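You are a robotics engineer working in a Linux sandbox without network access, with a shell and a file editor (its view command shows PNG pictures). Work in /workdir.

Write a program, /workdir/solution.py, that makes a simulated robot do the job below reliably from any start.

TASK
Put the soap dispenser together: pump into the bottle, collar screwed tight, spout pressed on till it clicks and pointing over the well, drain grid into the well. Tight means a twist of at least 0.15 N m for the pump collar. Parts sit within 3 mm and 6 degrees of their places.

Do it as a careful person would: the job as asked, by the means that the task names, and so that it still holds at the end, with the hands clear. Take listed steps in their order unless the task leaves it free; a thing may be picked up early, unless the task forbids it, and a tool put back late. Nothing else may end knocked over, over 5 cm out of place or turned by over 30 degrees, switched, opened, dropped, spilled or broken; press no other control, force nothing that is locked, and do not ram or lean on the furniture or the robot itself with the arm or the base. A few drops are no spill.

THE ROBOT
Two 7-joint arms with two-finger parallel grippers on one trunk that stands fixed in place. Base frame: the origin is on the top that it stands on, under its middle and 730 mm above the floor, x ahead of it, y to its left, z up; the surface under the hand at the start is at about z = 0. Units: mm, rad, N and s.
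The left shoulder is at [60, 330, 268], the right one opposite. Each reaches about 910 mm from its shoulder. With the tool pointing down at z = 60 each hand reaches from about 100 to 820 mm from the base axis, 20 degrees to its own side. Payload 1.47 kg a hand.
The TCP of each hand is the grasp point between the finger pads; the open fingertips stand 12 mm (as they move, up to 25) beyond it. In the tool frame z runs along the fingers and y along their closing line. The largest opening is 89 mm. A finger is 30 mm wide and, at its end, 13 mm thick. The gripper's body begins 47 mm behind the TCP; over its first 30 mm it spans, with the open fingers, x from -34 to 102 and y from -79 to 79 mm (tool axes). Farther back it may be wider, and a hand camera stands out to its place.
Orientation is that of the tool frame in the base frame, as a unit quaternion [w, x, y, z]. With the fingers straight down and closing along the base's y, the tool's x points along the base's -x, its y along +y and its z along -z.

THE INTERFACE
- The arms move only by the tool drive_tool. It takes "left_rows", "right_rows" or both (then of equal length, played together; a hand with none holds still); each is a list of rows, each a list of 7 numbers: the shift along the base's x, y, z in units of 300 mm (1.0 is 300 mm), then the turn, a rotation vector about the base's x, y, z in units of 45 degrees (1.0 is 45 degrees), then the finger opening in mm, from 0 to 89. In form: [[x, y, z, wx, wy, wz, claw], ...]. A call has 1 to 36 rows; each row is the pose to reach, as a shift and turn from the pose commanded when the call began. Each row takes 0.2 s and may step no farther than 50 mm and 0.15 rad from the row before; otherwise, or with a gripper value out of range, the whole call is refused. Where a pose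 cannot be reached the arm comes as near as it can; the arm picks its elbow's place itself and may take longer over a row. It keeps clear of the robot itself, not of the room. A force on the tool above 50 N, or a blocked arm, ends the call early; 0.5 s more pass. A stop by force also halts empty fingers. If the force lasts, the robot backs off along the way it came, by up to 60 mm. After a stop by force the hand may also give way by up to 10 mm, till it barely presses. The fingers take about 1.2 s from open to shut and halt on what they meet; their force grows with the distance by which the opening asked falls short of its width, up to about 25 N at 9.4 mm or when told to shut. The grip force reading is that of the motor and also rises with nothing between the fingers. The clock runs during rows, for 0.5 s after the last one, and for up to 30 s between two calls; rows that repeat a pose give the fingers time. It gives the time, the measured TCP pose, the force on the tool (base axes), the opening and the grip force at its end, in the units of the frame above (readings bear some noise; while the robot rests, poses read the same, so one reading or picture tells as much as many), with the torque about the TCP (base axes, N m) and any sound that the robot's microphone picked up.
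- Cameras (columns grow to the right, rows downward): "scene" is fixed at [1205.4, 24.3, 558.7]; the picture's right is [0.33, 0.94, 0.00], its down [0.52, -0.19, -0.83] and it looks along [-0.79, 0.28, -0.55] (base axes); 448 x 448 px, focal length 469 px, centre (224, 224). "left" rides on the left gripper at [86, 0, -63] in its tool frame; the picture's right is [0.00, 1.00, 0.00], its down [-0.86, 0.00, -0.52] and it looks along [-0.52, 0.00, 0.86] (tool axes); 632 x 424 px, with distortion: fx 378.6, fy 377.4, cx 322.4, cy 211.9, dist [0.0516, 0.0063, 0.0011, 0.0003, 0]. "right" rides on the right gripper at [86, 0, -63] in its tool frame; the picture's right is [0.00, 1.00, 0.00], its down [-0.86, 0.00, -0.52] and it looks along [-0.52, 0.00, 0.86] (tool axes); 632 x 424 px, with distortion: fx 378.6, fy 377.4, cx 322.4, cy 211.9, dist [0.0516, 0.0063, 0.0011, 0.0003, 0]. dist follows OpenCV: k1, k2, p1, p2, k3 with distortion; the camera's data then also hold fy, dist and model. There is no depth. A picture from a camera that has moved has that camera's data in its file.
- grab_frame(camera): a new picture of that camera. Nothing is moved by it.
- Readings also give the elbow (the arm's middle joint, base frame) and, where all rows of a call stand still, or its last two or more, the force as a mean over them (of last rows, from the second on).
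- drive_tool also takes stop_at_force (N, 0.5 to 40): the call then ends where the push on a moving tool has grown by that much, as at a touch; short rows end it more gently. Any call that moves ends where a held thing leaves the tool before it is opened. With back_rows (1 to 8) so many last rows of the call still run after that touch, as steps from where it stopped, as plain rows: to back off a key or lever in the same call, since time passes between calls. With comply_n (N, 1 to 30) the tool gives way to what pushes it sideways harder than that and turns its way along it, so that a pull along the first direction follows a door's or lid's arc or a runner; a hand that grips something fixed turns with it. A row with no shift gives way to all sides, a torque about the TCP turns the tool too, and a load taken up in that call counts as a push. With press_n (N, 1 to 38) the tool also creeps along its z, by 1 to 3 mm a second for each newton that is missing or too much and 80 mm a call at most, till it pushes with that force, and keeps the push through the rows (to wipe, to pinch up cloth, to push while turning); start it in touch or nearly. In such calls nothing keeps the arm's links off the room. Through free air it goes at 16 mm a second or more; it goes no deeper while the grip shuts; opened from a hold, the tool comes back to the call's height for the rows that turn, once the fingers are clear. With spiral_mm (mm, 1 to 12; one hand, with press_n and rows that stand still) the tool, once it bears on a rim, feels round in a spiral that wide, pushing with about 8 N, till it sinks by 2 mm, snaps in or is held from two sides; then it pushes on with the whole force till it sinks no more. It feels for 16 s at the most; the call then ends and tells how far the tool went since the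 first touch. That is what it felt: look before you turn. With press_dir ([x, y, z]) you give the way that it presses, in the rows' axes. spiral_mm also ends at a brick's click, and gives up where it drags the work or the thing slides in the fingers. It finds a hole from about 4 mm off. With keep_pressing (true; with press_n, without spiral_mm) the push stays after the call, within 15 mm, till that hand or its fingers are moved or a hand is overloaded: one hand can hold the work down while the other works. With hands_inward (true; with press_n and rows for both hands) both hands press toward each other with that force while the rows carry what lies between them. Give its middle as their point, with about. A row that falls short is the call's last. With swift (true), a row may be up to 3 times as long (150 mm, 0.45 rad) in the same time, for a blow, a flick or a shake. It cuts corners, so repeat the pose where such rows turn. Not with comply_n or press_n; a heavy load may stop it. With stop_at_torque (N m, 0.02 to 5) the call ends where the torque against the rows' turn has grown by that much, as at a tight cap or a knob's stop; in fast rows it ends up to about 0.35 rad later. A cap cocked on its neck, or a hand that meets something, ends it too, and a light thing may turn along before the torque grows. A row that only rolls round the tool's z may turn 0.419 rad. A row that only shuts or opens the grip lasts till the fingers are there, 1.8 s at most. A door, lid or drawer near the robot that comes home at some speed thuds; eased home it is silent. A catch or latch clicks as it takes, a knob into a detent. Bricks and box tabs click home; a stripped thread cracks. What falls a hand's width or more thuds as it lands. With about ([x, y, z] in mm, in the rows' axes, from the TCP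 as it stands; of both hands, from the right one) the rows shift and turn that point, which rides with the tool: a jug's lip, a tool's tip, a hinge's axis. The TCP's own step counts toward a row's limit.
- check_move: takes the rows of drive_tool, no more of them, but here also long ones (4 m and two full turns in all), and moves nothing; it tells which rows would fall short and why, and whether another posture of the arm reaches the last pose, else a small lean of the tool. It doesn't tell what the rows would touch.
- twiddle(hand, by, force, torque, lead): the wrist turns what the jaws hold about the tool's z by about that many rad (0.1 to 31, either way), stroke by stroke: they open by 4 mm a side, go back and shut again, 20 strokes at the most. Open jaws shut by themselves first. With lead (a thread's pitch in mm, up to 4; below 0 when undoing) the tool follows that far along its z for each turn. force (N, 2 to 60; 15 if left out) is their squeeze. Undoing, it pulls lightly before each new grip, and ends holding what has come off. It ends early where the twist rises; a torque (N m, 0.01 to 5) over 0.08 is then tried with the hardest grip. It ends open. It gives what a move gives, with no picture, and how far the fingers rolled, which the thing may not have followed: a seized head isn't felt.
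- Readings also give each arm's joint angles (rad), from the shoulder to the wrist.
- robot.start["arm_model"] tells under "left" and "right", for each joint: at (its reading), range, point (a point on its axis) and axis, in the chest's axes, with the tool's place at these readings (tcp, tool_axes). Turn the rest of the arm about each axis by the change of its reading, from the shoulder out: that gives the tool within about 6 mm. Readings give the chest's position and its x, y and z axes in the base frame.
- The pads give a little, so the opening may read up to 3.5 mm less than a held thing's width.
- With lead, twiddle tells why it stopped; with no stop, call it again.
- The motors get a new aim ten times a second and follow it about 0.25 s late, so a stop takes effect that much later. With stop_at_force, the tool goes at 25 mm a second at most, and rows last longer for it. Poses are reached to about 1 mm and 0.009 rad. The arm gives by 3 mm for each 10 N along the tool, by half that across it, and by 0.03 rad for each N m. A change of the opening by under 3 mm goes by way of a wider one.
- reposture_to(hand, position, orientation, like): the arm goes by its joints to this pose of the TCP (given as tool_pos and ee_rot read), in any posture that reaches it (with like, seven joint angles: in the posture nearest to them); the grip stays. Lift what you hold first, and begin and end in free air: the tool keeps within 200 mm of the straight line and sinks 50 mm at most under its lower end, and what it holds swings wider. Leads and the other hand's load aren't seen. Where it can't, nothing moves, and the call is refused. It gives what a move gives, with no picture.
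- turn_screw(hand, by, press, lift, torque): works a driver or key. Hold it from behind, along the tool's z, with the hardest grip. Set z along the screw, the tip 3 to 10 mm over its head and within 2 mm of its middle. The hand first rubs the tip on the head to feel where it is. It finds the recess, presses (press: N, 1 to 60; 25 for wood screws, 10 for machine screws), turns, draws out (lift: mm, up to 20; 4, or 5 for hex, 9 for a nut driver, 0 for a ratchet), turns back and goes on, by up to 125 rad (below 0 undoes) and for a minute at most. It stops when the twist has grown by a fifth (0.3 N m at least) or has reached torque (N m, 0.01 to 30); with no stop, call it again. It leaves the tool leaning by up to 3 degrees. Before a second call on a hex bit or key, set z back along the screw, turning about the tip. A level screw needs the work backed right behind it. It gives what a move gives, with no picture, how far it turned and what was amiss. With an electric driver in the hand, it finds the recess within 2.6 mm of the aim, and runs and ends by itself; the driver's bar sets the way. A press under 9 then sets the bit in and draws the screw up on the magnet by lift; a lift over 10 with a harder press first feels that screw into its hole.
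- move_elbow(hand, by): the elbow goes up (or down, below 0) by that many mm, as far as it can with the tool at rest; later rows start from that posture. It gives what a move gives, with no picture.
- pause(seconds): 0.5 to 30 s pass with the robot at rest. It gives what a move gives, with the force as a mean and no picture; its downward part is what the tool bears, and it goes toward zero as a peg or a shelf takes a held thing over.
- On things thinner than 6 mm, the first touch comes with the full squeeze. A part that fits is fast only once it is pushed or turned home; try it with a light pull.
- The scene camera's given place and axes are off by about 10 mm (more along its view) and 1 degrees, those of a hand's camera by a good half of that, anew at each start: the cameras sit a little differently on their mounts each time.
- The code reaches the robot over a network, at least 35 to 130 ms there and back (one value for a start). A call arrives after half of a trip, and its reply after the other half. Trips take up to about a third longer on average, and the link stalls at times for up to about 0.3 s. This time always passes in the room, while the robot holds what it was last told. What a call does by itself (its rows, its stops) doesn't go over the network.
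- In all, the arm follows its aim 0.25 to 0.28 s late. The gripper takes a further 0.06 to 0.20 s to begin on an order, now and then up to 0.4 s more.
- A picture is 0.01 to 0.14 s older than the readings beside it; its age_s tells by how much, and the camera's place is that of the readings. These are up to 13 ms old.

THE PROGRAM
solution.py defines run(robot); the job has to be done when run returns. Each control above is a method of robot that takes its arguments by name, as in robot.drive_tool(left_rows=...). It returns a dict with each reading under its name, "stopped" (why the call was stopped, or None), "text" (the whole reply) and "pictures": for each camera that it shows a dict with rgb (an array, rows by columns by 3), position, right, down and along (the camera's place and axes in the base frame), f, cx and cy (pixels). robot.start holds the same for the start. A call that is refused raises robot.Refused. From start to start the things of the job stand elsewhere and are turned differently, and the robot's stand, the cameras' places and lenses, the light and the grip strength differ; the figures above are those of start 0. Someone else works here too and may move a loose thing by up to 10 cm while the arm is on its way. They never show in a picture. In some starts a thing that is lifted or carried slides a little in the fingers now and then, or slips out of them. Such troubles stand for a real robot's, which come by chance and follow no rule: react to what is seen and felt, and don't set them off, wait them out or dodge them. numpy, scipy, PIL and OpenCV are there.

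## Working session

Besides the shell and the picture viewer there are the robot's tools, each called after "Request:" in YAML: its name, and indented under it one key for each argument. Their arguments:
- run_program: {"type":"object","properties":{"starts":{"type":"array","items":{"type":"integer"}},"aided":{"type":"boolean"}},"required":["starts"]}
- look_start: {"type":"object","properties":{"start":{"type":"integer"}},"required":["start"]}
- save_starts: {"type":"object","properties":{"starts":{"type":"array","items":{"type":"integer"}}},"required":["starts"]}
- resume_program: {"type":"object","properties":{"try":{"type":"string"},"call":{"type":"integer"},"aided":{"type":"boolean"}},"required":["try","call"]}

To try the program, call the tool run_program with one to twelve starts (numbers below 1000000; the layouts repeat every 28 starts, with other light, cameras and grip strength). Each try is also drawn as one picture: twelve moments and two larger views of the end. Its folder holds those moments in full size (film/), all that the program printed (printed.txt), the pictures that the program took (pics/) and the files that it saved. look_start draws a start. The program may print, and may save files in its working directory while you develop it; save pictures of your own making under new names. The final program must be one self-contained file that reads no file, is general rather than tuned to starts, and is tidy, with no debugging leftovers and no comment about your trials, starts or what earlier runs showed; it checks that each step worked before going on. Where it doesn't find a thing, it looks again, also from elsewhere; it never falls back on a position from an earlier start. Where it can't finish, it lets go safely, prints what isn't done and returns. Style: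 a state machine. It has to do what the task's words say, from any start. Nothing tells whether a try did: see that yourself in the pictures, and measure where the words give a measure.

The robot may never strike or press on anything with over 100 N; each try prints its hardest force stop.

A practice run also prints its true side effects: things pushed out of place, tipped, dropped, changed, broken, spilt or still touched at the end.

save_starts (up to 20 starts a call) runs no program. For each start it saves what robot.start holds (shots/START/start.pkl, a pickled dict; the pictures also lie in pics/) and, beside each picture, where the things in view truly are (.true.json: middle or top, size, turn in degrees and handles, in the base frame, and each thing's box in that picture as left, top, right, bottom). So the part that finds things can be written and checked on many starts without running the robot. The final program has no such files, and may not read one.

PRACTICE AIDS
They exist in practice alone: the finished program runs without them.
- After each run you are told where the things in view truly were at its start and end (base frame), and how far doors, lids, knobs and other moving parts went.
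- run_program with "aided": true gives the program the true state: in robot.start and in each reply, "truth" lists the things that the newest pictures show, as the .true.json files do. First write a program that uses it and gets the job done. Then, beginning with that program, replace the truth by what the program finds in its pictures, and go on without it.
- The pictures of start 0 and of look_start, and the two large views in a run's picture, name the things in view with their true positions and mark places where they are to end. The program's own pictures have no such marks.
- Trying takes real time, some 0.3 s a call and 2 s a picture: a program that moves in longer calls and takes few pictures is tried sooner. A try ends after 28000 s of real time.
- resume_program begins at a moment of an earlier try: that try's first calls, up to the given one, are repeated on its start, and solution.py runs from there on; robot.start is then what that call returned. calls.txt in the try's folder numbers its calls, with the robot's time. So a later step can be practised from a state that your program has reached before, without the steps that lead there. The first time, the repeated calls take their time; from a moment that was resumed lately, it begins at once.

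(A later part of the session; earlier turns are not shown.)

```bash
cd /workdir; cat dev/src/c_vision.py dev/src/d_arm.py
```

```text
# ---------------------------------------------------------------------------- pictures

ON_TABLE = (30, 30, 0, 0, 0, 30)
ANYHOW = (20, 20, 8, 12, 12, 20)
MOUNT_DOUBT = (6, 6, 8, 0.6, 0.6, 0.6)
FAINTEST = 2.5      # the least step in colour that counts as an edge


def grown(mask, pixels):
    return cv2.dilate(mask, np.ones((2 * pixels + 1, 2 * pixels + 1), np.uint8))


class View:
    """A picture of the hand camera, with the camera's and the tool's place."""

    def __init__(self, picture, tool, gap, mount):
        self.rgb = cv2.GaussianBlur(np.asarray(picture["rgb"], np.float32), (0, 0), 0.7)
        self.size = np.array(self.rgb.shape[1::-1])
        axes = np.array([picture["right"], picture["down"], picture["along"]], float).T
        self.given = Pose(picture["position"], Rotation.from_matrix(axes).as_matrix())
        self.focal = np.array([picture["f"], picture.get("fy", picture["f"])])
        self.centre = np.array([picture["cx"], picture["cy"]])
        self.lens = np.array(picture.get("dist", np.zeros(5)), float)
        self.tool, self.gap = tool, gap
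        self.remount(mount)

    def remount(self, mount):
        self.eye = self.given @ mount
        self.aim = self.eye.p - self.eye.R[:, 2] * self.eye.p[2] / self.eye.R[2, 2]     # on the table
        self.fingers = self.silhouette([self.tool @ box(*b) for b in finger_boxes(self.gap)])

    def pixels(self, local):
        """Pixels of points given in the camera's frame."""
        x, y = np.clip(local[:, :2] / np.maximum(local[:, 2:], 1.0), -2.5, 2.5).T
        k1, k2, p1, p2, _ = self.lens
        r = x * x + y * y
        gain = 1 + k1 * r + k2 * r * r
        bent = np.c_[x * gain + 2 * p1 * x * y + p2 * (r + 2 * x * x),
                     y * gain + 2 * p2 * x * y + p1 * (r + 2 * y * y)]
        return bent * self.focal + self.centre

    def project(self, points):
        return self.pixels(self.eye.inv() @ points)

    def inside(self, pixels, margin=0):
        return ((pixels >= margin) & (pixels <= self.size - 1 - margin)).all(-1)

    def read(self, image, pixels):
        """The image's values at the pixels, which are rows by columns by 2."""
        where = np.ascontiguousarray(pixels, np.float32)
        return cv2.remap(image, where, None, cv2.INTER_LINEAR, borderMode=cv2.BORDER_REPLICATE)

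    def silhouette(self, solids):
        mask = np.zeros(self.rgb.shape[:2], np.uint8)
        for solid in solids:
            corners = np.round(self.project(solid) * 8).astype(np.int32)
            cv2.fillConvexPoly(mask, cv2.convexHull(corners), 1, shift=3)
        return mask

    def colours(self):
        """For each colour the pixels that a thing of it may show, with the table taken as white."""
        grey = self.rgb.mean(2)
        low, high = np.percentile(grey, [55, 90])
        white = np.median(self.rgb[(grey >= low) & (grey <= high)], axis=0)
        red, green, blue = np.moveaxis(self.rgb / white, 2, 0)
        light = (red + green + blue) / 3
        warm, yellow = (red - green) / (light + 0.1), (green - blue) / (light + 0.1)
        plain = (np.abs(warm) < 0.07) & (np.abs(yellow) < 0.1)
        masks = {"teal": (warm < -0.06) & (yellow > -0.1), "wood": (warm > 0.1) & (yellow > 0.12),
                 "black": plain & (light < 0.5), "pale": plain & (light > 0.5), "metal": plain & (light > 0.3)}
        return {colour: mask.astype(np.uint8) for colour, mask in masks.items()}

    def table(self):
        """The part of the picture that the smooth, pale table top spans."""
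        grey = self.rgb.mean(2)
        grain = cv2.blur(np.abs(cv2.blur(grey, (3, 3)) - cv2.blur(grey, (7, 7))), (11, 11))
        pale = self.colours["pale"] > 0
        smooth = pale & (grain < 2 * np.percentile(grain[pale], 25))
        patches, _ = cv2.findContours(smooth.astype(np.uint8), cv2.RETR_EXTERNAL, cv2.CHAIN_APPROX_SIMPLE)
        patches = [patch for patch in patches if cv2.contourArea(patch) > 2500]
        mask = np.zeros(grey.shape, np.uint8)
        if patches:
            cv2.fillConvexPoly(mask, cv2.convexHull(np.vstack(patches)), 1)
        return grown(mask, 14)

    def bare(self):
        """Where the picture shows the table with nothing on it."""
        grey = cv2.GaussianBlur(self.rgb.mean(2), (0, 0), 1.2)
        rough = cv2.morphologyEx(grey, cv2.MORPH_GRADIENT, np.ones((3, 3), np.uint8)) > 9
        return self.colours["pale"] & self.table & (1 - grown(rough.astype(np.uint8) | self.fingers, 4))

    def covered(self, mask, pixels):
        u, v = np.clip(np.round(pixels), 0, self.size - 1).astype(int).T
        return mask[v, u] > 0


def along_loop(points, pixels, spacing):
    """Evenly spaced points on a closed line, and the line's normals in the picture."""
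    steps = np.roll(pixels, -1, 0) - pixels
    lengths = np.linalg.norm(steps, axis=1) + 1e-9
    ends = np.r_[0, np.cumsum(lengths)]
    marks = np.arange(spacing / 2, ends[-1], spacing)
    side = np.searchsorted(ends, marks) - 1
    share = ((marks - ends[side]) / lengths[side])[:, None]
    spots = points[side] * (1 - share) + np.roll(points, -1, 0)[side] * share
    return spots, steps[side, ::-1] * [1, -1] / lengths[side, None]


def model_edges(shape, project, eye, spacing):
    """Points on the outlines and creases that are seen from the eye, in the shape's frame."""
    found = []
    for solid in shape.outlined:
        pixels = project(solid)
        hull = cv2.convexHull(pixels.astype(np.float32), returnPoints=False)[:, 0]
        found.append(along_loop(solid[hull], pixels[hull], spacing))
    outline_count = sum(len(points) for points, _ in found)
    found += [along_loop(crease, project(crease), spacing) for crease in shape.creases]
    points, normals = (np.vstack(column) for column in zip(*found))
    outline = np.arange(len(points)) < outline_count
    seen = ~shape.hides(points, eye)
    return points[seen], normals[seen], outline[seen]


class Edges:
    """A shape's edges as a view should show them, and the steps in the picture near them."""

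    def __init__(self, view, shape, pose, others, reach):
        self.view = view
        eye = view.eye.p
        points, normals, outline = model_edges(
            shape, lambda p: view.project(pose @ p), pose.inv() @ eye, spacing=3)
        placed = pose @ points
        pixels = view.project(placed)
        outmost = outline & ~view.covered(view.silhouette([pose @ s for s in shape.outlined]), pixels + 2.5 * normals)
        wanted = outmost | ~outline | (shape.colour != "teal")
        for other, where in others:
            if np.linalg.norm(where.p - pose.p) < 260:
                wanted[wanted] = ~other.hides(where.inv() @ placed[wanted], where.inv() @ eye, -0.5)
        usable = wanted & view.inside(pixels, 4) & ~view.covered(grown(view.fingers, 3), pixels)
        self.tolerance = max(1.2, 0.55 * view.focal[0] / np.linalg.norm(pose @ shape.middle - eye))
        self.share_in_view = usable.sum() / max(wanted.sum(), 1)
        self.points, self.normals, self.pixels = points[usable], normals[usable], pixels[usable]
        self.just_inside = (pixels - 3 * normals)[usable & outmost]
        if usable.any():
            self.offsets, self.strengths = self.steps(reach)
        else:
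            self.offsets = self.strengths = np.zeros((0, 3))

    def steps(self, reach):
        """The three clearest steps in colour across each edge point."""
        offsets = np.arange(-reach - 1.0, reach + 1.1, 0.5)
        line = self.pixels[:, None] + offsets[None, :, None] * self.normals[:, None]
        sideways = self.normals[:, None, ::-1] * [1, -1]
        profile = sum(self.view.read(self.view.rgb, line + k * sideways) for k in range(-2, 3)) / 5
        slope = np.linalg.norm(profile[:, 2:] - profile[:, :-2], axis=2)
        before, here, after = slope[:, :-2], slope[:, 1:-1], slope[:, 2:]
        peaks = np.where((here > before) & (here >= after), here, 0)
        exact = offsets[2:-2] + 0.25 * (before - after) / np.minimum(before - 2 * here + after, -1e-6)
        best = np.argsort(-peaks, axis=1)[:, :3]
        return np.take_along_axis(exact, best, 1), np.take_along_axis(peaks, best, 1)

    def shift(self, pose, eye):
        """How far each edge point moves across its edge with the shape and the camera so placed."""
        pixels = self.view.pixels(eye.inv() @ pose @ self.points)
        return ((pixels - self.pixels) * self.normals).sum(1)

    def match(self, shift, scale):
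        """Each point's distance from its likeliest step, and the trust in that."""
        misses = self.offsets - shift[:, None]
        trust = self.strengths ** 2 / (self.strengths ** 2 + FAINTEST ** 2) / (1 + (misses / scale) ** 2)
        best = (trust * self.strengths ** 0.2).argmax(1)[:, None]
        return np.take_along_axis(misses, best, 1)[:, 0], np.take_along_axis(trust, best, 1)[:, 0]

    def support(self):
        """The share of the edge points that the picture bears out."""
        hits = ((np.abs(self.offsets) < self.tolerance) & (self.strengths > FAINTEST)).any(1)
        return hits.sum() / max(len(hits), 25)


def fit(views, shape, pose, doubt, others=(), reaches=(7, 4, 2), axes=None, mount=None):
    """Moves the shape until its edges lie on those of the pictures.

    doubt is how far it may be off along and about the axes (0 holds it). With a mount the
    camera's seat on the hand is fitted too. Gives the pose and the mount.
    """
    doubts = np.r_[doubt, MOUNT_DOUBT if mount else np.zeros(6)].astype(float)
    free = np.nonzero(doubts)[0]
    axes = np.kron(np.eye(2), np.eye(3) if axes is None else axes)

    def placed(values):
        seat = mount and mount.nudged(values[6:])
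        return pose.nudged(axes @ values[:6]), seat

    def shifts(edges, values):
        where, seat = placed(values)
        return [e.shift(where, e.view.given @ seat if seat else e.view.eye) for e in edges]

    values = np.zeros(12)
    for reach in reaches:
        edges = [Edges(view, shape, placed(values)[0], others, reach) for view in views]
        now = np.concatenate(shifts(edges, values))
        slopes = np.array([np.concatenate(shifts(edges, values + 0.01 * np.eye(12)[k])) - now
                           for k in free]).T / 0.01
        for scale in reach * np.array([0.6, 0.45, 0.35, 0.25]):
            matches = [e.match(s, scale) for e, s in zip(edges, shifts(edges, values))]
            misses, trust = (np.concatenate(column) for column in zip(*matches))
            weighted = slopes.T * trust / max(scale, 1.0) ** 2
            stiffness = 1 / doubts[free] ** 2
            values[free] += np.linalg.solve(weighted @ slopes + np.diag(stiffness),
                                            weighted @ misses - stiffness * values[free])
        if mount:
            for view in views:
                view.remount(placed(values)[1])
    return placed(values)


def credit(view, shape, pose, others=(), share=0.25):
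    """How well the view shows the shape at that pose, from 0 to 1; that share of it has to be in view."""
    edges = Edges(view, shape, pose, others, 3)
    colour = view.covered(view.colours[shape.colour], edges.just_inside).sum() / max(len(edges.just_inside), 1)
    return edges.support() * min(1.0, colour / 0.5) * min(1.0, edges.share_in_view / share)


def best_fit(views, shape, starts, doubt, others, share=0.25, axes=None, wariness=0.0):
    """The credit and the pose of the best of the fits from these starts.

    wariness is the credit that is taken off for each mm or degree away from the first start.
    """
    def tried(start, reaches=(7, 4, 2)):
        pose, _ = fit(views, shape, start, doubt, others, reaches, axes)
        score = np.mean([credit(view, shape, pose, others, share) for view in views])
        return score - wariness * np.linalg.norm(starts[0].step_to(pose)), pose

    def best(found):
        return max(found, key=lambda entry: entry[0])

    if not starts:
        return 0.0, None
    score, pose = best(map(tried, starts))
    if score < 0.9:
        score, pose = best([(score, pose), tried(starts[0], (2, 2, 2)), tried(starts[0], (14, 8, 4, 2))])
    return best([(score, pose)] + [tried(pose @ alike, (2, 1.5)) for alike in shape.alikes])


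def direction_maps(view, allowed, xs, ys, z):
    """For eight directions, where the picture laid out on the plane at z has an edge across it."""
    cell = xs[1] - xs[0]
    plane = np.stack(np.broadcast_arrays(xs[None, :], ys[:, None], z), axis=-1)
    pixels = view.project(plane.reshape(-1, 3)).reshape(len(ys), len(xs), 2)
    blur = 0.4 * cell * view.focal[0] / max(view.eye.p[2] - z, 50)
    flat = view.read(cv2.GaussianBlur(view.rgb, (0, 0), blur), pixels)
    slope = (cv2.Sobel(flat, -1, 1, 0) + 1j * cv2.Sobel(flat, -1, 0, 1)) / 4
    tensor = (slope ** 2).sum(2)
    field = tensor / (np.abs(tensor) + 14.0 ** 2) * view.read(allowed, pixels) * view.inside(pixels, 2)
    answers = [np.maximum((field * np.exp(-1j * np.pi * k / 4)).real, 0).astype(np.float32) for k in range(8)]
    maps = np.array([cv2.blur(cv2.dilate(answer ** 2, np.ones((2, 2))), (2, 2), anchor=(0, 0)) for answer in answers])
    return maps - 0.7 * maps.mean(0)


def candidates(view, shape, rest, centre, span, others, count=5):
    """The likeliest poses of a shape that rests so, within span (x, y) of the centre."""
    extent = np.linalg.norm((rest @ shape.corners)[:, :2], axis=1).max()
    cell = np.clip(extent / 36, 1.5, 3.0)
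    margin = int(extent / cell) + 2
    xs, ys = (c + cell * np.arange(-int(s / cell) - margin, int(s / cell) + margin + 1) for c, s in zip(centre, span))

    def from_above(points):
        points = rest @ points
        return points[:, :2] * 400 / (400 - points[:, 2:])

    points, normals, _ = model_edges(shape, from_above, rest.inv() @ (400 * UP), spacing=cell)
    chosen = np.linspace(0, len(points) - 1, 90).astype(int)
    points, across = rest @ points[chosen], np.degrees(np.arctan2(*normals[chosen].T[::-1]))
    levels = np.round(points[:, 2] / 6)
    taken = view.silhouette([where @ solid for other, where in others for solid in other.solids]) | view.fingers
    allowed = grown(view.colours[shape.colour], 3) & (1 - grown(taken, 3))
    if shape.colour not in ("teal", "wood"):
        allowed &= view.table
    maps = {level: direction_maps(view, allowed.astype(np.float32), xs, ys, points[levels == level, 2].mean())
            for level in set(levels)}
    period = shape.period if abs(rest.R[2, 2]) > 0.999 else 360
    rows, columns = len(ys) - 2 * margin, len(xs) - 2 * margin
    best, best_yaw = np.zeros((2, rows, columns), np.float32)
    for yaw in np.arange(0, max(period, 1), 5):
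        score = np.zeros_like(best)
        cells = np.round((points @ turn("z", yaw).T)[:, :2] / cell).astype(int) + margin
        for (i, j), level, direction in zip(cells, levels, np.round((across + yaw) / 22.5).astype(int) % 8):
            score += maps[level][direction, j:j + rows, i:i + columns]
        best_yaw[score > best] = yaw
        best = np.maximum(best, score)
    peaks = np.argwhere((best == cv2.dilate(best, np.ones((7, 7)))) & (best > 0.08 * len(points)))
    peaks = sorted(peaks, key=lambda peak: -best[tuple(peak)])[:count]
    return [Pose((xs[i + margin], ys[j + margin], 0), turn("z", best_yaw[j, i])) @ rest for j, i in peaks]


def free_spots(views, cell=8):
    """Places on the table round which these views show nothing."""
    xs, ys = np.arange(400, 900, cell), np.arange(-250, 750, cell)
    cells = box(xs, ys, [0])
    bare = np.zeros(len(cells), np.uint8)
    for view in views:
        pixels = view.project(cells)
        bare |= view.inside(pixels) & view.covered(view.bare, pixels)
    room = cv2.distanceTransform(np.pad(bare.reshape(len(xs), len(ys)), 1), cv2.DIST_L2, 5)[1:-1, 1:-1]
    return cells[room.ravel() * cell > min(65, 0.9 * room.max() * cell)]

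# ---------------------------------------------------------------------------- the arm

OPEN = 89.0
SHOULDER = np.array([60.0, 330.0, 268.0])
CAMERA = np.array([86.0, 0.0, -64.0])
SIGHT = np.array([-0.517, 0.0, 0.856])
DOWN = np.diag([1.0, -1.0, -1.0])


class Setback(Exception):
    """A step did not work out."""


def aimed(heading, lean=0.0, side=0.0):
    """Tool axes: fingers down, the camera on the side of heading, leaning toward it by lean."""
    return turn("z", heading) @ turn("x", side) @ turn("y", -lean) @ DOWN


def swing_of(R):
    """The rotation vector that takes the fingers from straight down to their direction."""
    axis = np.cross(-UP, R[:, 2])
    return axis / (np.linalg.norm(axis) + 1e-9) * np.degrees(np.arccos(np.clip(-R[2, 2], -1, 1)))


def heading_of(R):
    return Pose(R=spin(-swing_of(R)) @ R).yaw


def viewpoint(target, heading, lean, distance):
    """The tool's pose from which the camera looks at the target from that distance."""
    R = aimed(heading, lean)
    return Pose(target - R @ (CAMERA + distance * SIGHT), R)


def between(start, end, share):
    """A pose on the way; the wrist rolls through heading 0, never across its end stop."""
    def mixed(first, last):
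        return first + share * (last - first)

    swing, heading = mixed(swing_of(start.R), swing_of(end.R)), mixed(heading_of(start.R), heading_of(end.R))
    return Pose(mixed(start.p, end.p), spin(swing) @ aimed(heading))


def line(start, end, step):
    """Poses from start to end that lie at most step apart."""
    angle = np.linalg.norm(swing_of(end.R) - swing_of(start.R)) + abs(heading_of(end.R) - heading_of(start.R))
    count = max(1, int(np.ceil(max(np.linalg.norm(end.p - start.p) / step, angle / 6))))
    return [between(start, end, k / count) for k in range(1, count + 1)]


def tool_pose(reply, hand):
    axes = Rotation.from_quat(np.roll(reply[hand + "_ee_rot"], -1)).as_matrix()
    return Pose(reply[hand + "_tool_pos"], axes)


def row(origin, pose, opening):
    step = origin.step_to(pose)
    return [*(step[:3] / 300).tolist(), *(step[3:] / 45).tolist(), float(opening)]


class Arm:
    """The left arm and its camera. tool is the measured pose, aim the commanded one."""

    def __init__(self, robot):
        self.robot = robot
        self.mount = Pose()
        self.opening = OPEN
        self.clicked = False    # whether the last that was heard of the spout was its snap
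        self.take(robot.start)
        self.aim = self.tool

    def take(self, reply):
        self.reply = reply
        self.tool = tool_pose(reply, "left")
        self.gap = reply["left_finger_gap"]
        self.joints = reply["left_joint angles"]
        self.force = np.array(reply.get("left_mean force", reply["left_contact_force"]))
        for sound in re.findall("snap|pop", "".join(re.findall("heard:.*", reply["text"]))):
            self.clicked = sound == "snap"
        return reply

    def reposture(self, pose):
        """Goes to the pose with the elbow up and the wrist in the middle of its range."""
        quaternion = np.roll(Rotation.from_matrix(pose.R).as_quat(), 1)
        self.take(self.robot.reposture_to(hand="left", position=pose.p.tolist(),
                                          orientation=quaternion.tolist(), like=[0, 0.3, 0, 1.5, 0, 1.2, 0]))
        self.aim = pose

    def play(self, poses, **options):
        """Runs through the poses, one a row. Gives why it was stopped, or None."""
        while poses:
            count = 1
            while count < min(len(poses), 36) and np.linalg.norm(self.aim.step_to(poses[count])[3:]) < 170:
                count += 1
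            batch, poses = poses[:count], poses[count:]
            rows = [row(self.aim, pose, self.opening) for pose in batch]
            reply = self.take(self.robot.drive_tool(left_rows=rows, **options))
            stopped = reply["stopped"] or ("out of reach" if "out of reach" in reply["text"] else None)
            self.aim = self.tool if stopped else batch[-1]
            if stopped:
                return stopped
        return None

    def go(self, *stops, step=30.0, hold=2, **options):
        poses = []
        for stop in stops:
            poses += line(poses[-1] if poses else self.aim, stop, step)
        return self.play(poses + poses[-1:] * hold, **options)

    def move(self, *stops, **options):
        """Like go, where nothing should be in the way."""
        stopped = self.go(*stops, **options)
        if stopped:
            raise Setback("the arm was stopped: " + stopped.split(": ")[-1].split(";")[0])

    def approach(self, goal, step=5.0):
        """Goes gently to the goal and makes up for what the arm falls short of it."""
        self.move(goal, step=step, stop_at_force=4.5)
        for _ in range(2):
            miss = self.tool.step_to(goal)
            if np.linalg.norm(miss[:3]) < 0.9 and np.linalg.norm(miss[3:]) < 0.8:
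                break
            self.move(self.aim.nudged(0.7 * miss), step=3)
        self.aim = between(goal, self.tool, 0.3)

    def sink(self, depth, force, step=1.0):
        """Feels its way straight down. True if it met that force."""
        return bool(self.go(self.aim.shifted(-depth * UP), step=step, hold=1, stop_at_force=force))

    def set_fingers(self, opening):
        self.opening = opening
        self.play([self.aim] * 3)

    def twiddle(self, turns, torque):
        """Screws on what is between the fingers. True if the twist rose to the torque."""
        reply = self.take(self.robot.twiddle(hand="left", by=2 * np.pi * turns, force=20, torque=torque, lead=PITCH))
        self.aim, self.opening = self.tool, self.gap
        roll = -np.degrees(self.joints[6])
        shares = np.linspace(0, 1, int(abs(roll) / 7) + 2)
        self.play([self.aim.nudged(np.r_[0, 0, 0, roll * share * UP]) for share in shares])
        return "twist" in (reply["stopped"] or "")

    def park_right(self):
        """Lifts the right hand out of the left one's way."""
        start = tool_pose(self.robot.start, "right")
        if start.p[1] > -200:
            raised = Pose((*start.p[:2], 420), start.R)
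            poses = line(start, raised, 30) + line(raised, Pose((380, -230, 420), start.R), 30)
            self.take(self.robot.drive_tool(right_rows=[row(start, pose, OPEN) for pose in poses]))

    def look(self):
        picture = self.robot.grab_frame(camera="left")["pictures"]["left"]
        return View(picture, self.tool, self.gap, self.mount)
```

```bash
cd /workdir; cat dev/src/e_plan.py
```

```text
# ---------------------------------------------------------------------------- planning

STRETCH = 643.0
PLAY = 12.0         # how much wider than a part the fingers are opened
HAND_BOXES = [((-29, 29), (-52, 52), (-62, -47)), ((-35, 35), (-52, 52), (-80, -62)),
              ((-38, 38), (-52, 52), (-185, -80)), ((-60, 60), (-60, 60), (-300, -185)),
              ((-57, -30), (-16, 16), (-124, -80)), ((72, 111), (-23, 23), (-105, -62)),
              ((30, 95), (-23, 23), (-130, -85)), ((-8, 8), (-88, 88), (-92, -42))]
HAND_CORNERS = np.vstack([box(*b) for b in HAND_BOXES])
POSTURES = np.array([aimed(0, lean, side) for lean in range(-36, 57, 4) for side in range(-48, 49, 4)])


@dataclasses.dataclass(frozen=True, eq=False)
class Handle:
    """Where fingers can hold a part: they close along the frame's y, or anyhow across its z if it is round."""

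    frame: Pose
    width: float
    round: bool


@dataclasses.dataclass(frozen=True, eq=False)
class Part:
    """A part to be fitted, and how it is held and put in its place."""

    shape: Shape
    seat: Pose          # its place when let go, in the dispenser's frame
    entry: float        # how far above that place it first may touch
    snug: float         # how far above that place the fit gets close
    floor: float        # the height on it that the fingertips stay above
    width: float
    lift: float         # how far it has to rise to come free
    lean: float         # the hand's preferred lean
    skews: tuple        # how far the closing line may turn from its y; () if it is round
    lies: tuple         # the ways it can lie on the table, the best first
    handles: tuple      # where it can be held for laying it down elsewhere

    @property
    def name(self):
        return self.shape.name

    def rests(self):
        """Its poses on the table, with its middle over the origin."""
        return [Pose((*-R[:2] @ self.shape.middle, -(self.shape.corners @ R[2]).min()), R) for R in self.lies]

    def holds(self):
        """The tool's poses, in the part's frame, that suit fitting it, each with its cost, the cheapest first."""
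        if self.skews:
            headings = [(half + skew, abs(skew) + half / 20) for half in (0, 180) for skew in self.skews]
        else:
            headings = [(heading, 0) for heading in range(0, 360, 10)]
        sides = (0, -3, 3, -6, 6) if self.skews else (0,)
        options = itertools.product(headings, range(-52, 53, 4), sides, (0, -6, 6))
        return sorted(((cost + abs(lean - self.lean) + 6 * abs(side) + 3 * abs(offset),
                        self.hold(aimed(heading, lean, side), offset))
                       for (heading, cost), lean, side, offset in options), key=cost_of)

    def hold(self, R, offset=0.0):
        """The tool's pose, in the part's frame, with these axes and as low as the fingertips may go."""
        rise = 2.5 + 8 * abs(R[2, 2]) + 16 * abs(R[2, 0]) + offset * R[2, 0] + (self.width / 2 + 10) * abs(R[2, 1])
        return Pose((self.floor + rise) * UP - R @ (offset, 0, pad_middle(self.width)), R)


UPRIGHT, OVERTURNED = np.eye(3), turn("x", 180)
PARTS = (
    Part(PUMP, seat=Pose((NECK_X, 0, NECK_TOP - FLANGE)), entry=FLANGE, snug=38, floor=FLANGE + 2, width=14,
         lift=102, lean=8, skews=(), lies=(turn("y", 83.7),),
         handles=(Handle(Pose((0, 0, 70)), 16, True), Handle(Pose((0, 0, 112)), 14, True))),
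    Part(COLLAR, seat=Pose((NECK_X, 0, 103)), entry=45, snug=9, floor=0, width=36,
         lift=12, lean=0, skews=(), lies=(UPRIGHT, turn("y", 90), OVERTURNED),
         handles=(Handle(Pose((0, 0, 7)), 36, True), Handle(Pose((0, 0, 8.5), turn("x", 90)), 17, False))),
    Part(SPOUT, seat=Pose((NECK_X, 0, 138)), entry=10, snug=10, floor=0, width=26,
         lift=12, lean=0, skews=(0, -12, 12, -22, 22),
         lies=(UPRIGHT, turn("xy", (90, 9.7)), turn("xy", (-90, 9.7)), OVERTURNED),
         handles=(Handle(Pose((0, 0, 11)), 26, True), Handle(Pose((32, 0, 18), turn("y", 90)), 7, True))),
    Part(GRID, seat=Pose((WELL_X, 0, WELL_FLOOR)), entry=30, snug=30, floor=DECK - 1, width=22,
         lift=12, lean=-20, skews=(0,), lies=(UPRIGHT, turn("x", 134), turn("y", 155.4)),
         handles=(Handle(Pose((0, 0, 24)), 22, False),
                  *(Handle(Pose((x, 0, 6)), 64, False) for x in (-36, 0, 36)),
                  *(Handle(Pose((0, y, 6), turn("x", 90)), 12, False) for y in (-27, 27)))),
)


def cost_of(option):
    return option[0]


def cloud_of(things):
    return np.vstack([np.zeros((0, 3))] + [pose @ shape.cloud for shape, pose in things])


def stretch(tool):
    """How far the wrist is from the shoulder with the tool so."""
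    flange = tool @ (0, 0, -247) - SHOULDER
    along = flange @ tool.R[:, 2]
    return np.hypot(along, np.sqrt(flange @ flange - along ** 2) - 76)


def azimuth(point):
    return np.degrees(np.arctan2(*(point - SHOULDER)[1::-1]))


def within_reach(tool):
    """The pose, with the fingers leaning outward as far as is needed to reach it."""
    axis = turn("z", azimuth(tool.p)) @ [0, -2, 0]
    for _ in range(25):
        if stretch(tool) > STRETCH - 8:
            tool = tool.nudged(np.r_[0, 0, 0, axis])
    return tool


@functools.cache
def tip_corners(width):
    """The corners of the fingertips as they close on a thing of that width."""
    outer = (width + PLAY) / 2 + 13
    return box((-16, 16), (-outer, outer), [fingertip(width)])


def clearance(tool, opening, cloud, load=None, deftness=1):
    """The distance, up to 20, of the hand and its load from the cloud and, but for the fingers, from the table.

    That of the fingertips, whose place is known best, counts deftness times.
    """
    inner, tip = opening / 2, fingertip(opening)
    boxes = [((-16, 16), (inner, inner + 14), (-30, tip)), ((-16, 16), (inner, inner + 31), (-60, tip - 45)), *HAND_BOXES]
    corners = HAND_CORNERS
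    if load is not None:
        extent = np.vstack([load, load * (1, -1, 1)])
        boxes.append(np.c_[extent.min(0) - 7, extent.max(0) + 7])
        corners = np.vstack([corners, load])
    low, high = np.moveaxis(np.array(boxes, float), 2, 0)
    local = tool.inv() @ cloud
    local[:, 1] = np.abs(local[:, 1])
    local = local[((local > low.min(0) - 20) & (local < high.max(0) + 20)).all(1), None]
    beyond = np.maximum(np.maximum(low - local, local - high), 0)
    distances = np.sqrt(np.einsum("ijk,ijk->ij", beyond, beyond).min(0, initial=400))
    return min(deftness * distances[0], *distances[1:], (tool @ corners)[:, 2].min())


def strain(tools, width, cloud):
    """How awkward these poses of the tool are; infinite if one can't be taken."""
    reach = max(stretch(tool) for tool in tools)
    roll = max(abs(wrap(heading_of(tool.R) - azimuth(tool.p))) for tool in tools)
    if reach > STRETCH or roll > 140:
        return np.inf
    room = 20
    for tool in tools:
        room = min(room, clearance(tool, width + PLAY, cloud, deftness=3))
        if room < 3.5:
            return np.inf
    return max(reach - STRETCH + 20, 0) + max(roll - 100, 0) / 2 + roll / 20 + 0.4 * max(15 - room, 0) ** 2


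def way_down(part, tool):
    """The poses from which the hand looks at a part on its way to this grasp."""
    near = tool @ Pose((0, 0, -45 if part.shape is PUMP else -27))
    return [within_reach(near.shifted(45 * UP)), within_reach(near)]


def way_up(part, tool):
    """The poses by which the hand lifts a part from this grasp."""
    free = tool.shifted(part.lift * UP)
    return [free, within_reach(free.shifted(25 * UP)), within_reach(free.shifted(50 * UP))]


def way_in(part, tool, dispenser):
    """The poses by which the held part comes to its place, from that place upward; the grid passes the nozzle."""
    hover = tool.shifted((part.entry + 10) * UP)
    return [tool, hover, hover.shifted(dispenser.R @ (35 if part.shape is GRID else 0, 0, 18))]


def grasp_strain(part, tool, width, cloud, failed):
    """How awkward it is to take the part with this pose of the tool."""
    if (tool.R[2, 2] > -0.55 or stretch(tool) > STRETCH or (tool @ tip_corners(width))[:, 2].min() < 1
            or any(np.linalg.norm(tool.step_to(other)) < 15 for other in failed)
            or strain([tool], width, cloud) == np.inf):
        return np.inf
    return strain([tool, *way_down(part, tool), *way_up(part, tool)], width, cloud)


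def best_seat(part, grip, dispenser, cloud):
    """The cost and the pose of the part's place, turned as suits the hand that holds it so."""
    seats = [dispenser @ part.seat @ Pose(R=turn("z", yaw)) for yaw in np.arange(0, 360, part.shape.period or 15)]
    return min(((strain(way_in(part, seat @ grip.inv(), dispenser), part.width, cloud), seat) for seat in seats),
               key=cost_of)


def squared(part, grip):
    """The grip once the pads have centred the part and set its axis along their faces."""
    pads = np.array([0, 0, pad_middle(part.width)])
    axis = grip.R[:, 2]
    grip = Pose(pads, spin(np.degrees(np.cross(axis, axis * (1, 0, 1))))) @ grip.shifted(-pads)
    return grip.shifted((0, -grip.p[1], 0))


def best_grasp(part, pose, dispenser, cloud, failed):
    """The easiest pose of the tool from which the part can be lifted and fitted, or None."""
    best, lowest, seat_costs = None, np.inf, {}
    for cost, hold in part.holds:
        if cost >= lowest:
            break
        cost += grasp_strain(part, pose @ hold, part.width, cloud, failed)
        if cost < lowest:
            grip = squared(part, hold.inv())
            key = tuple(np.round(grip.R.ravel() if part.skews else grip.R[:, 2], 2))
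            if key not in seat_costs:
                seat_costs[key] = best_seat(part, grip, dispenser, cloud)[0]
            cost += seat_costs[key]
        if cost < lowest:
            best, lowest = pose @ hold, cost
    return best


def best_posture(part, grip, width):
    """The cost and the pose of the tool that leaves the held part over the origin, as near its best rest as may be."""
    ups = POSTURES[:, 2]
    bottom = (grip @ part.shape.corners @ ups.T).min(0)
    hand = np.minimum((tip_corners(width) @ ups.T).min(0) - 1, (HAND_CORNERS @ ups.T).min(0) - 4)
    middle = grip @ part.shape.middle
    amiss = np.abs(np.degrees(np.arccos(np.clip(ups @ grip.R[:, 2], -1, 1))) - part.rests[0].tilt)
    lean = np.degrees(np.arccos(-ups[:, 2]))
    costs = 2 * amiss + 0.3 * lean + (ups @ middle - bottom) + 100 * np.maximum(bottom - hand, 0)
    best = costs.argmin()
    R = POSTURES[best]
    return costs[best], Pose((*-R[:2] @ middle, -min(bottom[best], hand[best])), R)


def handle_grasps(part, pose):
    """Poses of the tool at the part's handles, with the fingertips clear of what it lies on, and the widths."""
    support = max((pose @ part.shape.corners)[:, 2].min(), 0)
    for handle in part.handles:
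        for roll, pitch in itertools.product(range(0, 360, 12 if handle.round else 180), range(0, 360, 6)):
            pads = pose @ handle.frame @ Pose(R=turn("yz", (pitch, roll)))
            if pads.R[2, 2] < -0.55:
                tool = pads @ Pose((0, 0, -pad_middle(handle.width)))
                upward = pads.R[2] * (1, 0, 1)
                wanting = support + 2 - (tool @ tip_corners(handle.width))[:, 2].min()
                shift = upward / (upward @ upward) * max(wanting, 0)
                if shift[2] > (-9 if handle.width > 20 else -6):
                    yield tool @ Pose(shift), handle.width


def best_handle(part, pose, cloud, failed):
    """The pose of the tool and the width by which the part is best moved and righted, or None."""
    own = pose @ part.shape.cloud
    options = [(best_posture(part, tool.inv() @ pose, width)[0] + 0.5 * np.linalg.norm(swing_of(tool.R)), tool, width)
               for tool, width in handle_grasps(part, pose) if clearance(tool, width + 5, own) > 0.5]
    best, lowest = None, np.inf
    for cost, tool, width in sorted(options, key=cost_of):
        if cost >= lowest:
            break
        cost += grasp_strain(part, tool, width, cloud, failed) / 2
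        if cost < lowest:
            best, lowest = (tool, width), cost
    return best


def best_release(part, grip, width, spots, cloud, near):
    """The pose of the tool that lays the held part down with room round it and its top toward the robot."""
    _, posture = best_posture(part, grip, width)
    room = cKDTree(cloud[:, :2]).query(spots[:, :2])[0]
    reach = np.linalg.norm((spots - SHOULDER)[:, :2], axis=1)
    costs = np.maximum(130 - room, 0) + np.abs(reach - 590) / 2 + np.linalg.norm((spots - near)[:, :2], axis=1) / 8
    options = []
    for number, heading in itertools.product(costs.argsort()[:90:6], range(-140, 141, 20)):
        tool = Pose(spots[number], turn("z", heading)) @ posture
        outward = turn("z", azimuth(tool.p))[:, 0] @ (tool @ grip).R[:, 2]
        way = [tool, within_reach(tool.shifted(50 * UP)), within_reach(tool @ Pose((0, 0, -35)))]
        options.append((costs[number] + 40 * outward + strain(way, width, cloud), tool))
    cost, tool = min(options, key=cost_of, default=(np.inf, None))
    if cost == np.inf:
        raise Setback("there is no room to lay the %s down" % part.name)
    return tool
```

```bash
cd /workdir; cat dev/src/f_job.py
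```

```text
# ---------------------------------------------------------------------------- the job

OVERVIEWS = [viewpoint(np.array([x, y, 0.0]), heading, lean, distance) for x, y, heading, lean, distance in (
    (660, 360, 0, 22, 400), (660, 100, 0, 22, 400), (690, 230, 0, 30, 320), (660, -60, -30, 25, 360),
    (660, 540, 20, 25, 360), (500, 460, 0, 15, 400), (500, 120, 0, 15, 400))]
SPAN = (170, 280)       # how far from its middle an overview is searched
SEEN, SURE = 0.6, 0.8   # the credit needed for a thing where it is expected, and anywhere else
MOST_SETBACKS = 18
COLLAR_DOWN = 94.0


class Job:
    """The state machine: each state is a method that returns the next one."""

    def __init__(self, robot):
        self.arm = Arm(robot)
        self.todo = list(PARTS)
        self.loose = {}         # shape: its pose in the base frame
        self.fitted = {}        # shape: its pose in the dispenser's frame
        self.missing = set()    # things that were not where they had been
        self.dropped = set()    # parts that may lie anyhow
        self.spots = np.zeros((0, 3))   # free places on the table
        self.failed = []        # grasps that did not work out
        self.grip = None        # the held part's pose in the tool's frame
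        self.width = 0.0        # its width between the pads
        self.errand = None      # the state that takes the held part on
        self.seat = None        # where it is to go, in the dispenser's frame
        self.last_seen = None   # where a dropped part left the fingers
        self.way_back = []      # the poses by which the hand gets clear of where it is
        self.screwings = 0
        self.tight = False
        self.setbacks = 0
        self.setbacks_in_hand = 0

    def run(self):
        state = self.prepare
        while state and self.setbacks < MOST_SETBACKS + 4:
            try:
                state = state()
            except (Setback, self.arm.robot.Refused) as trouble:
                self.note(trouble)
                state = self.recover
        if self.todo:
            print("Not done:", ", ".join(part.name for part in self.todo))

    def note(self, trouble):
        print("Setback:", trouble)
        self.setbacks += 1

    # ------------------------------------------------------------ what is known

    @property
    def part(self):
        return self.todo[0]

    @property
    def dispenser(self):
        return self.loose[DISPENSER]

    def others(self, shape=None):
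        """All known things but this one and the held one, each as shape and pose."""
        things = list(self.loose.items()) + [(s, self.dispenser @ pose) for s, pose in self.fitted.items()]
        return [(s, pose) for s, pose in things if s is not shape]

    def blockers(self, shape):
        held = [(self.part.shape, self.arm.tool @ self.grip)] if self.grip else []
        return self.others(shape) + held

    def refresh(self, views, shape):
        """Measures a loose thing anew."""
        known = self.loose[shape]
        doubt = ON_TABLE if shape.period or known.tilt > 10 else (30, 30, 0, 0, 0, 0)
        score, pose = best_fit(views, shape, [known], doubt, self.blockers(shape), share=0.15)
        if score < (SEEN if np.linalg.norm(known.step_to(pose)) < 8 else SURE):
            self.missing.add(shape)
            raise Setback("the %s is not where it was" % shape.name)
        self.loose[shape] = pose

    def measure_grip(self, view):
        """Measures how the part lies in the fingers, in which it may have slid or swung."""
        shape, pose = self.part.shape, view.tool @ self.grip
        pads, closing = view.tool @ (0, 0, pad_middle(view.gap)), view.tool.R[:, 1]
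        starts = [Pose(pads, spin(swing * closing)) @ pose.shifted(-pads - drop * UP)
                  for drop in (0, 7, 14) for swing in (0, -12, 12, -25, 25, -40, 40)]
        across = np.cross(closing, pose.R[:, 2])
        axes = np.c_[across, np.cross(pose.R[:, 2], across), pose.R[:, 2]]
        doubt = (4, 1, 4, 0.5, 8, 4 if shape.period else 0)
        score, pose = best_fit([view], shape, starts, doubt, self.others(), axes=axes, wariness=0.003)
        if score < SEEN - 0.05:
            raise Setback("the %s is not seen in the fingers" % shape.name)
        self.grip = view.tool.inv() @ pose

    def sits_right(self, views, part):
        """Measures a part on the dispenser."""
        shape, threaded = part.shape, part.shape is COLLAR and self.screwings > 0
        starts = [self.fitted[shape] @ Pose((0, 0, z), turn("z", yaw))
                  for z in (0, -5, 5, -10) for yaw in ((0, -8, 8) if shape is SPOUT else (0,))]
        doubt = (2, 2, 3, 2, 2, 10 if shape.period else 0)
        score, pose = best_fit(views, shape, [self.dispenser @ start for start in starts], doubt, self.others(shape))
        if score < SEEN:
            if not threaded:
                self.lose(shape, self.dispenser @ self.fitted.pop(shape).p)
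            raise Setback("the %s is not seen on the dispenser" % shape.name)
        pose = self.fitted[shape] = self.dispenser.inv() @ pose
        shift = pose.p - part.seat.p
        angle = max(pose.tilt, abs(wrap(pose.yaw, shape.period)) if shape.period else 0)
        placed = np.linalg.norm(shift[:2]) < 2.5 and shift[2] < 3.3 and angle < 4
        return threaded or (placed and (self.arm.clicked or shape is not SPOUT))

    def lose(self, shape, place):
        self.dropped.add(shape)
        self.last_seen = place

    def guesses(self, view, centre, span):
        """Poses at which the view may show the next part near the centre, however and wherever it fell."""
        part, shape = self.part, self.part.shape
        places = [(centre * (1, 1, 0), span, self.others(shape))]
        poses = [self.dispenser @ part.seat]
        if shape in (COLLAR, SPOUT):
            places += [(self.dispenser @ (WELL_X, 0, WELL_FLOOR), (50, 50), ()),
                       (self.loose[HOLDER] @ (0, 0, HOLDER_TOP), (30, 30), ())]
        if shape is PUMP:
            poses.append(self.loose[HOLDER] @ IN_HOLDER)
        for (place, extent, others), rest in itertools.product(places, part.rests):
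            if (np.abs(place - centre)[:2] < np.add(span, extent)).all():
                poses += candidates(view, shape, rest.shifted(place[2] * UP), place, extent, others, count=3)
        return [pose for pose in poses if (np.abs(pose @ shape.middle - centre)[:2] < np.add(span, 5)).all()]

    def examine(self, lead):
        """Looks closely from two sides for the next part near that point. Gives its pose or None."""
        shape, cloud, views = self.part.shape, cloud_of(self.others(self.part.shape)), []
        for heading in azimuth(lead) + np.array([-50, 50]):
            vantages = [within_reach(viewpoint(lead, heading, 0, distance)) for distance in range(180, 400, 20)]
            views.append(self.look_from(next((v for v in vantages if clearance(v, OPEN, cloud) > 19), vantages[-1])))
        starts = [pose for view in views for pose in self.guesses(view, lead, (30, 30))]
        score, pose = best_fit(views, shape, starts, ON_TABLE, self.others(shape))
        if score < 0.85:
            askew = best_fit(views, shape, starts, ANYHOW, self.others(shape))
            score, pose = askew if askew[0] > score + 0.06 else (score, pose)
        return pose if score > SEEN + 0.05 else None

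    # ------------------------------------------------------------ moves

    def travel(self, goal):
        """Out of where it is, up as far as is needed, across, and down to the goal."""
        arm = self.arm
        self.back_off()
        cloud = cloud_of(self.others())
        load = self.grip @ self.part.shape.corners if self.grip else None
        for level in range(100 if self.grip else 200, 400, 10):
            ends = [within_reach(Pose((*pose.p[:2], max(pose.p[2], level)), pose.R)) for pose in (arm.aim, goal)]
            if all(clearance(pose, max(arm.gap, arm.opening), cloud, load) > 17 for pose in line(*ends, 20)):
                break
        arm.move(*ends)
        if ends[1].p[2] > goal.p[2] + 1:
            arm.move(goal, step=5, stop_at_force=5)

    def back_off(self):
        way, self.way_back = [pose for pose in self.way_back if pose.p[2] > self.arm.aim.p[2] + 1], []
        if way:
            self.arm.move(*way, step=10)

    def look_from(self, tool):
        self.back_off()
        if not self.grip:
            self.arm.opening = OPEN
        self.travel(tool)
        return self.arm.look()

    def look_at_dispenser(self):
        """Two views from the side and from the well's end, by which it is measured anew."""
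        target, yaw = self.dispenser @ (-10, 0, 85), self.dispenser.yaw
        headings = sorted((wrap(yaw - 90, 180), wrap(yaw) if abs(wrap(yaw)) < 125 else wrap(yaw + 180)),
                          key=lambda heading: abs(heading - heading_of(self.arm.aim.R)))
        views = [self.look_from(within_reach(viewpoint(target, heading, 8, 230))) for heading in headings]
        self.refresh(views, DISPENSER)
        return views

    def let_go(self):
        self.grip = None
        self.arm.aim = self.arm.tool
        self.arm.set_fingers(self.width + PLAY)

    # ------------------------------------------------------------ states: finding things

    def prepare(self):
        self.arm.park_right()
        self.arm.reposture(OVERVIEWS[0])
        return self.calibrate

    def calibrate(self):
        """Finds the camera's true seat on the hand from views of the dispenser."""
        for overview in OVERVIEWS:
            views = [self.look_from(overview)]
            score, pose = best_fit(views, DISPENSER, candidates(views[0], DISPENSER, Pose(), views[0].aim, SPAN, ()),
                                   ON_TABLE, (), share=0.5)
            if score > SURE - 0.05:
                break
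        else:
            raise Setback("the dispenser was not found")
        mount = Pose()
        for x, z, heading, lean, distance in ((0, 50, -90, 15, 300), (-30, 70, -85, 0, 240), (-30, 70, 0, 0, 240),
                                              (-30, 70, 85, 0, 240), (0, 50, 90, 15, 300)):
            views.append(self.look_from(within_reach(viewpoint(pose @ (x, 0, z), heading, lean, distance))))
            views[-1].remount(mount)
            pose, mount = fit(views, DISPENSER, pose, ON_TABLE, reaches=(22, 14, 8, 4), mount=mount)
        pose, mount = fit(views, DISPENSER, pose, ON_TABLE, reaches=(4, 3, 2, 2), mount=mount)
        if min(credit(view, DISPENSER, pose) for view in views) < SEEN + 0.1:
            raise Setback("the views of the dispenser don't agree")
        self.arm.mount, self.loose[DISPENSER] = mount, pose
        return self.survey

    def survey(self):
        """Finds the things that stand on the table, and the free places between them."""
        arm, current = self.arm, self.part.shape
        elsewhere = {PUMP, *self.fitted, *self.dropped, current if self.grip else None}
        scores = {shape: SURE for shape in (DISPENSER, HOLDER, GRID, COLLAR, SPOUT) if shape not in elsewhere}
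        self.missing, views = set(scores), []
        for overview in OVERVIEWS:
            if max(abs(arm.joints[0]), abs(arm.joints[2])) > 1.0 and views:
                arm.reposture(arm.aim)
            view = self.look_from(overview)
            views.append(view)
            for shape in scores:
                others = [thing for thing in self.blockers(shape) if thing[0] not in self.missing]
                starts = [self.loose[shape]] if shape in self.loose else []
                starts += candidates(view, shape, Pose(), view.aim, SPAN, others)
                score, pose = best_fit([view], shape, starts, ON_TABLE, others, share=0.5)
                if score > scores[shape]:
                    scores[shape], self.loose[shape] = score, pose
                    self.missing.discard(shape)
                if shape is HOLDER and shape in self.loose and current is PUMP and not (self.grip or self.fitted):
                    self.loose[PUMP] = self.loose[HOLDER] @ IN_HOLDER
            if len(views) > 1 and not self.missing & {DISPENSER, HOLDER, current}:
                break
        if DISPENSER in self.missing or HOLDER not in self.loose:
            raise Setback("the dispenser or the holder was not found")
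        for shape in self.missing - {HOLDER}:
            self.loose.pop(shape, None)
        self.spots = free_spots(views)
        if self.grip:
            return self.errand
        if current in self.fitted:
            return self.inspect
        return self.search if current in self.dropped or current in self.missing else self.pick

    def search(self):
        """Finds the next part where it has fallen or was laid down, in whatever way it lies."""
        shape, tried = self.part.shape, []
        self.loose.pop(shape, None)
        near = self.dispenser.p if self.last_seen is None else self.last_seen
        for overview in sorted(OVERVIEWS[:2], key=lambda tool: abs(tool.p[1] - near[1])) + OVERVIEWS[2:]:
            view = self.look_from(overview)
            leads = [best_fit([view], shape, [start], ON_TABLE, self.others(), share=0.5)
                     for start in self.guesses(view, view.aim, SPAN)]
            for score, lead in sorted(leads, key=cost_of, reverse=True)[:3]:
                middle = lead @ shape.middle
                if score > 0.5 and all(np.linalg.norm(middle - other) > 25 for other in tried):
                    tried.append(middle)
                    pose = self.examine(middle)
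                    if pose:
                        self.loose[shape] = pose
                        return self.pick
        self.setbacks += MOST_SETBACKS // 3
        raise Setback("the %s was not found" % shape.name)

    # ------------------------------------------------------------ states: fitting a part

    def pick(self):
        """Takes the part for fitting it or, where it lies badly for that, for laying it down better."""
        arm, part, shape = self.arm, self.part, self.part.shape
        pose, cloud = self.loose[shape], cloud_of(self.others(shape))
        tool, self.width = best_grasp(part, pose, self.dispenser, cloud, self.failed), part.width
        self.errand = self.carry if tool else self.lay_down
        if not tool:
            tool, self.width = best_handle(part, pose, cloud, self.failed) or (None, 0)
        if not tool:
            self.failed = []
            raise Setback("there is no room to take the " + part.name)
        hold = pose.inv() @ tool
        self.back_off()
        arm.opening = self.width + PLAY
        self.failed.append(tool)
        self.travel(way_down(part, tool)[0])
        self.refresh([arm.look()], shape)
        self.way_back = way_down(part, self.loose[shape] @ hold)[::-1]
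        arm.move(self.way_back[0], step=5, stop_at_force=4)
        self.refresh([arm.look()], shape)
        arm.approach(self.loose[shape] @ hold)
        arm.set_fingers(0)
        if abs(arm.gap - self.width) > 3.5:
            self.let_go()
            raise Setback("the fingers did not close on the " + part.name)
        self.failed.pop()
        self.grip = arm.tool.inv() @ self.loose.pop(shape)
        if self.errand == self.carry:
            self.grip = squared(part, self.grip)
        arm.clicked &= shape is not SPOUT
        self.way_back, self.setbacks_in_hand = way_up(part, arm.aim), 0
        return self.errand

    def carry(self):
        """Brings the held part over its place."""
        part = self.part
        cost, seat = best_seat(part, self.grip, self.dispenser, cloud_of(self.others()))
        if cost == np.inf:
            return self.lay_down
        self.seat = self.dispenser.inv() @ seat
        self.travel(way_in(part, seat @ self.grip.inv(), self.dispenser)[-1])
        return self.align

    def align(self):
        """Looks at the held part and its place, and lines them up."""
        arm, part = self.arm, self.part
        for _ in range(6):
            view = arm.look()
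            self.measure_grip(view)
            self.refresh([view], DISPENSER)
            way = way_in(part, self.dispenser @ self.seat @ self.grip.inv(), self.dispenser)
            miss = arm.tool.step_to(way[1])
            shift, swing = np.linalg.norm(miss[:3]), np.linalg.norm(miss[3:])
            if shift < 4 and swing < 2:
                self.way_back = way[1:]
                return self.insert
            if strain(way, part.width, cloud_of(self.others())) == np.inf:
                break
            self.way_back = way[2:]
            arm.move(way[2] if swing > 5 else way[1], step=4, stop_at_force=4)
        raise Setback("the %s could not be lined up" % part.name)

    def insert(self):
        """Lowers the part into its place, giving way to what pushes it aside."""
        arm, part = self.arm, self.part
        goal = self.dispenser @ self.seat @ self.grip.inv()
        arm.approach(goal.shifted((part.snug + 4) * UP), step=3)
        for _ in range(6):
            touched = arm.sink(arm.tool.p[2] - goal.p[2] + 7, force=3.5, step=1.2)
            short = arm.tool.p[2] - goal.p[2]
            if part.shape is SPOUT and (arm.clicked or (touched and short < 2.5)):
                return self.press
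            if not touched:
                self.missing.add(DISPENSER)
                raise Setback("the %s met nothing at its place" % part.name)
            if short < 2.5:
                return self.release
            arm.go(arm.aim.shifted(0.25 * np.clip(arm.force, -4, 4) * (1, 1, 0)), hold=1)
        raise Setback("the %s stopped %.0f mm short" % (part.name, short))

    def press(self):
        """Presses the held spout down until it clicks."""
        arm = self.arm
        for _ in range(12):
            if arm.clicked or arm.force[2] > 14:
                break
            arm.move(arm.aim.shifted(-1.2 * UP), hold=1)
        return self.release

    def release(self):
        arm, part = self.arm, self.part
        self.fitted[part.shape] = self.dispenser.inv() @ arm.tool @ self.grip
        self.let_go()
        self.way_back = way_in(part, arm.aim, self.dispenser)[1:]
        return self.inspect

    def inspect(self):
        """Checks the part on the dispenser, and chooses what it still needs."""
        views = self.look_at_dispenser()
        if self.part.shape is GRID:
            self.todo.insert(0, PARTS[-2])
            if self.sits_right(views, self.part):
                self.todo.pop(0)
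        part, shape = self.part, self.part.shape
        if not self.sits_right(views, part):
            self.note("the %s does not sit right" % part.name)
            self.loose[shape] = self.dispenser @ self.fitted.pop(shape)
            self.lose(shape, self.loose[shape].p)
            return self.pick if self.setbacks < MOST_SETBACKS else self.finish
        if shape is COLLAR and not (self.tight and self.fitted[shape].p[2] < COLLAR_DOWN + 2.5):
            return self.screw if self.screwings < 4 else self.finish
        self.todo.pop(0)
        return self.survey if self.todo else self.finish

    def screw(self):
        """Runs the collar down its thread, then tightens it in a short stroke."""
        arm, part = self.arm, self.part
        height = min(self.fitted[COLLAR].p[2], part.seat.p[2])

        def grasp():
            collar = Pose(self.dispenser @ (NECK_X, 0, height))
            return collar @ part.hold(aimed(azimuth(collar.p)))

        arm.opening = 54
        self.travel(grasp().shifted(55 * UP))
        self.refresh([arm.look()], DISPENSER)
        self.way_back = [arm.aim]
        arm.approach(grasp())
        start, torque = arm.tool.p[2], max(0.25 - 0.04 * self.screwings, 0.17)
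        turns = max(height - COLLAR_DOWN, 0) / PITCH + 0.6
        self.screwings += 1
        self.tight = any(arm.twiddle(turns / 2, 0.07) for _ in range(2)) and arm.twiddle(0.08, torque)
        self.fitted[COLLAR] = Pose((NECK_X, 0, max(height + arm.tool.p[2] - start, COLLAR_DOWN)))
        return self.inspect

    # ------------------------------------------------------------ states: troubles and the end

    def recover(self):
        """Gets clear, and goes on with the held part or from a new look at everything."""
        arm = self.arm
        if self.grip:
            self.setbacks_in_hand += 1
            arm.set_fingers(0)
            if arm.gap < 2:
                print("The %s has slipped out of the fingers." % self.part.name)
                self.lose(self.part.shape, arm.tool.p)
                self.let_go()
        self.back_off()
        spent = self.setbacks >= MOST_SETBACKS
        if self.grip and (spent or self.setbacks_in_hand > 3):
            self.errand = self.lay_down
        if self.grip and DISPENSER not in self.missing:
            return self.errand
        arm.go(within_reach(Pose((*arm.aim.p[:2], max(arm.aim.p[2], 260)), arm.aim.R)), step=15, stop_at_force=10)
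        if spent:
            return self.lay_down if self.grip else self.finish
        return self.survey if DISPENSER in self.loose else self.calibrate

    def lay_down(self):
        """Sets the held part on a free place of the table, righted as far as the hand can lean."""
        arm, part = self.arm, self.part
        self.errand = self.lay_down
        tool = best_release(part, self.grip, self.width, self.spots, cloud_of(self.others()), arm.tool.p)
        self.travel(within_reach(tool.shifted(50 * UP)))
        self.way_back = [arm.aim]
        if not arm.go(tool.shifted(8 * UP), step=5, hold=0, stop_at_force=3):
            arm.sink(20, force=3)
        self.lose(part.shape, arm.tool.p)
        self.let_go()
        self.way_back = [within_reach(arm.aim @ Pose((0, 0, -35)))]
        self.note("the %s was laid down to be taken anew" % part.name)
        return self.recover

    def finish(self):
        self.travel(OVERVIEWS[0])
        return None


def run(robot):
    Job(robot).run()
```

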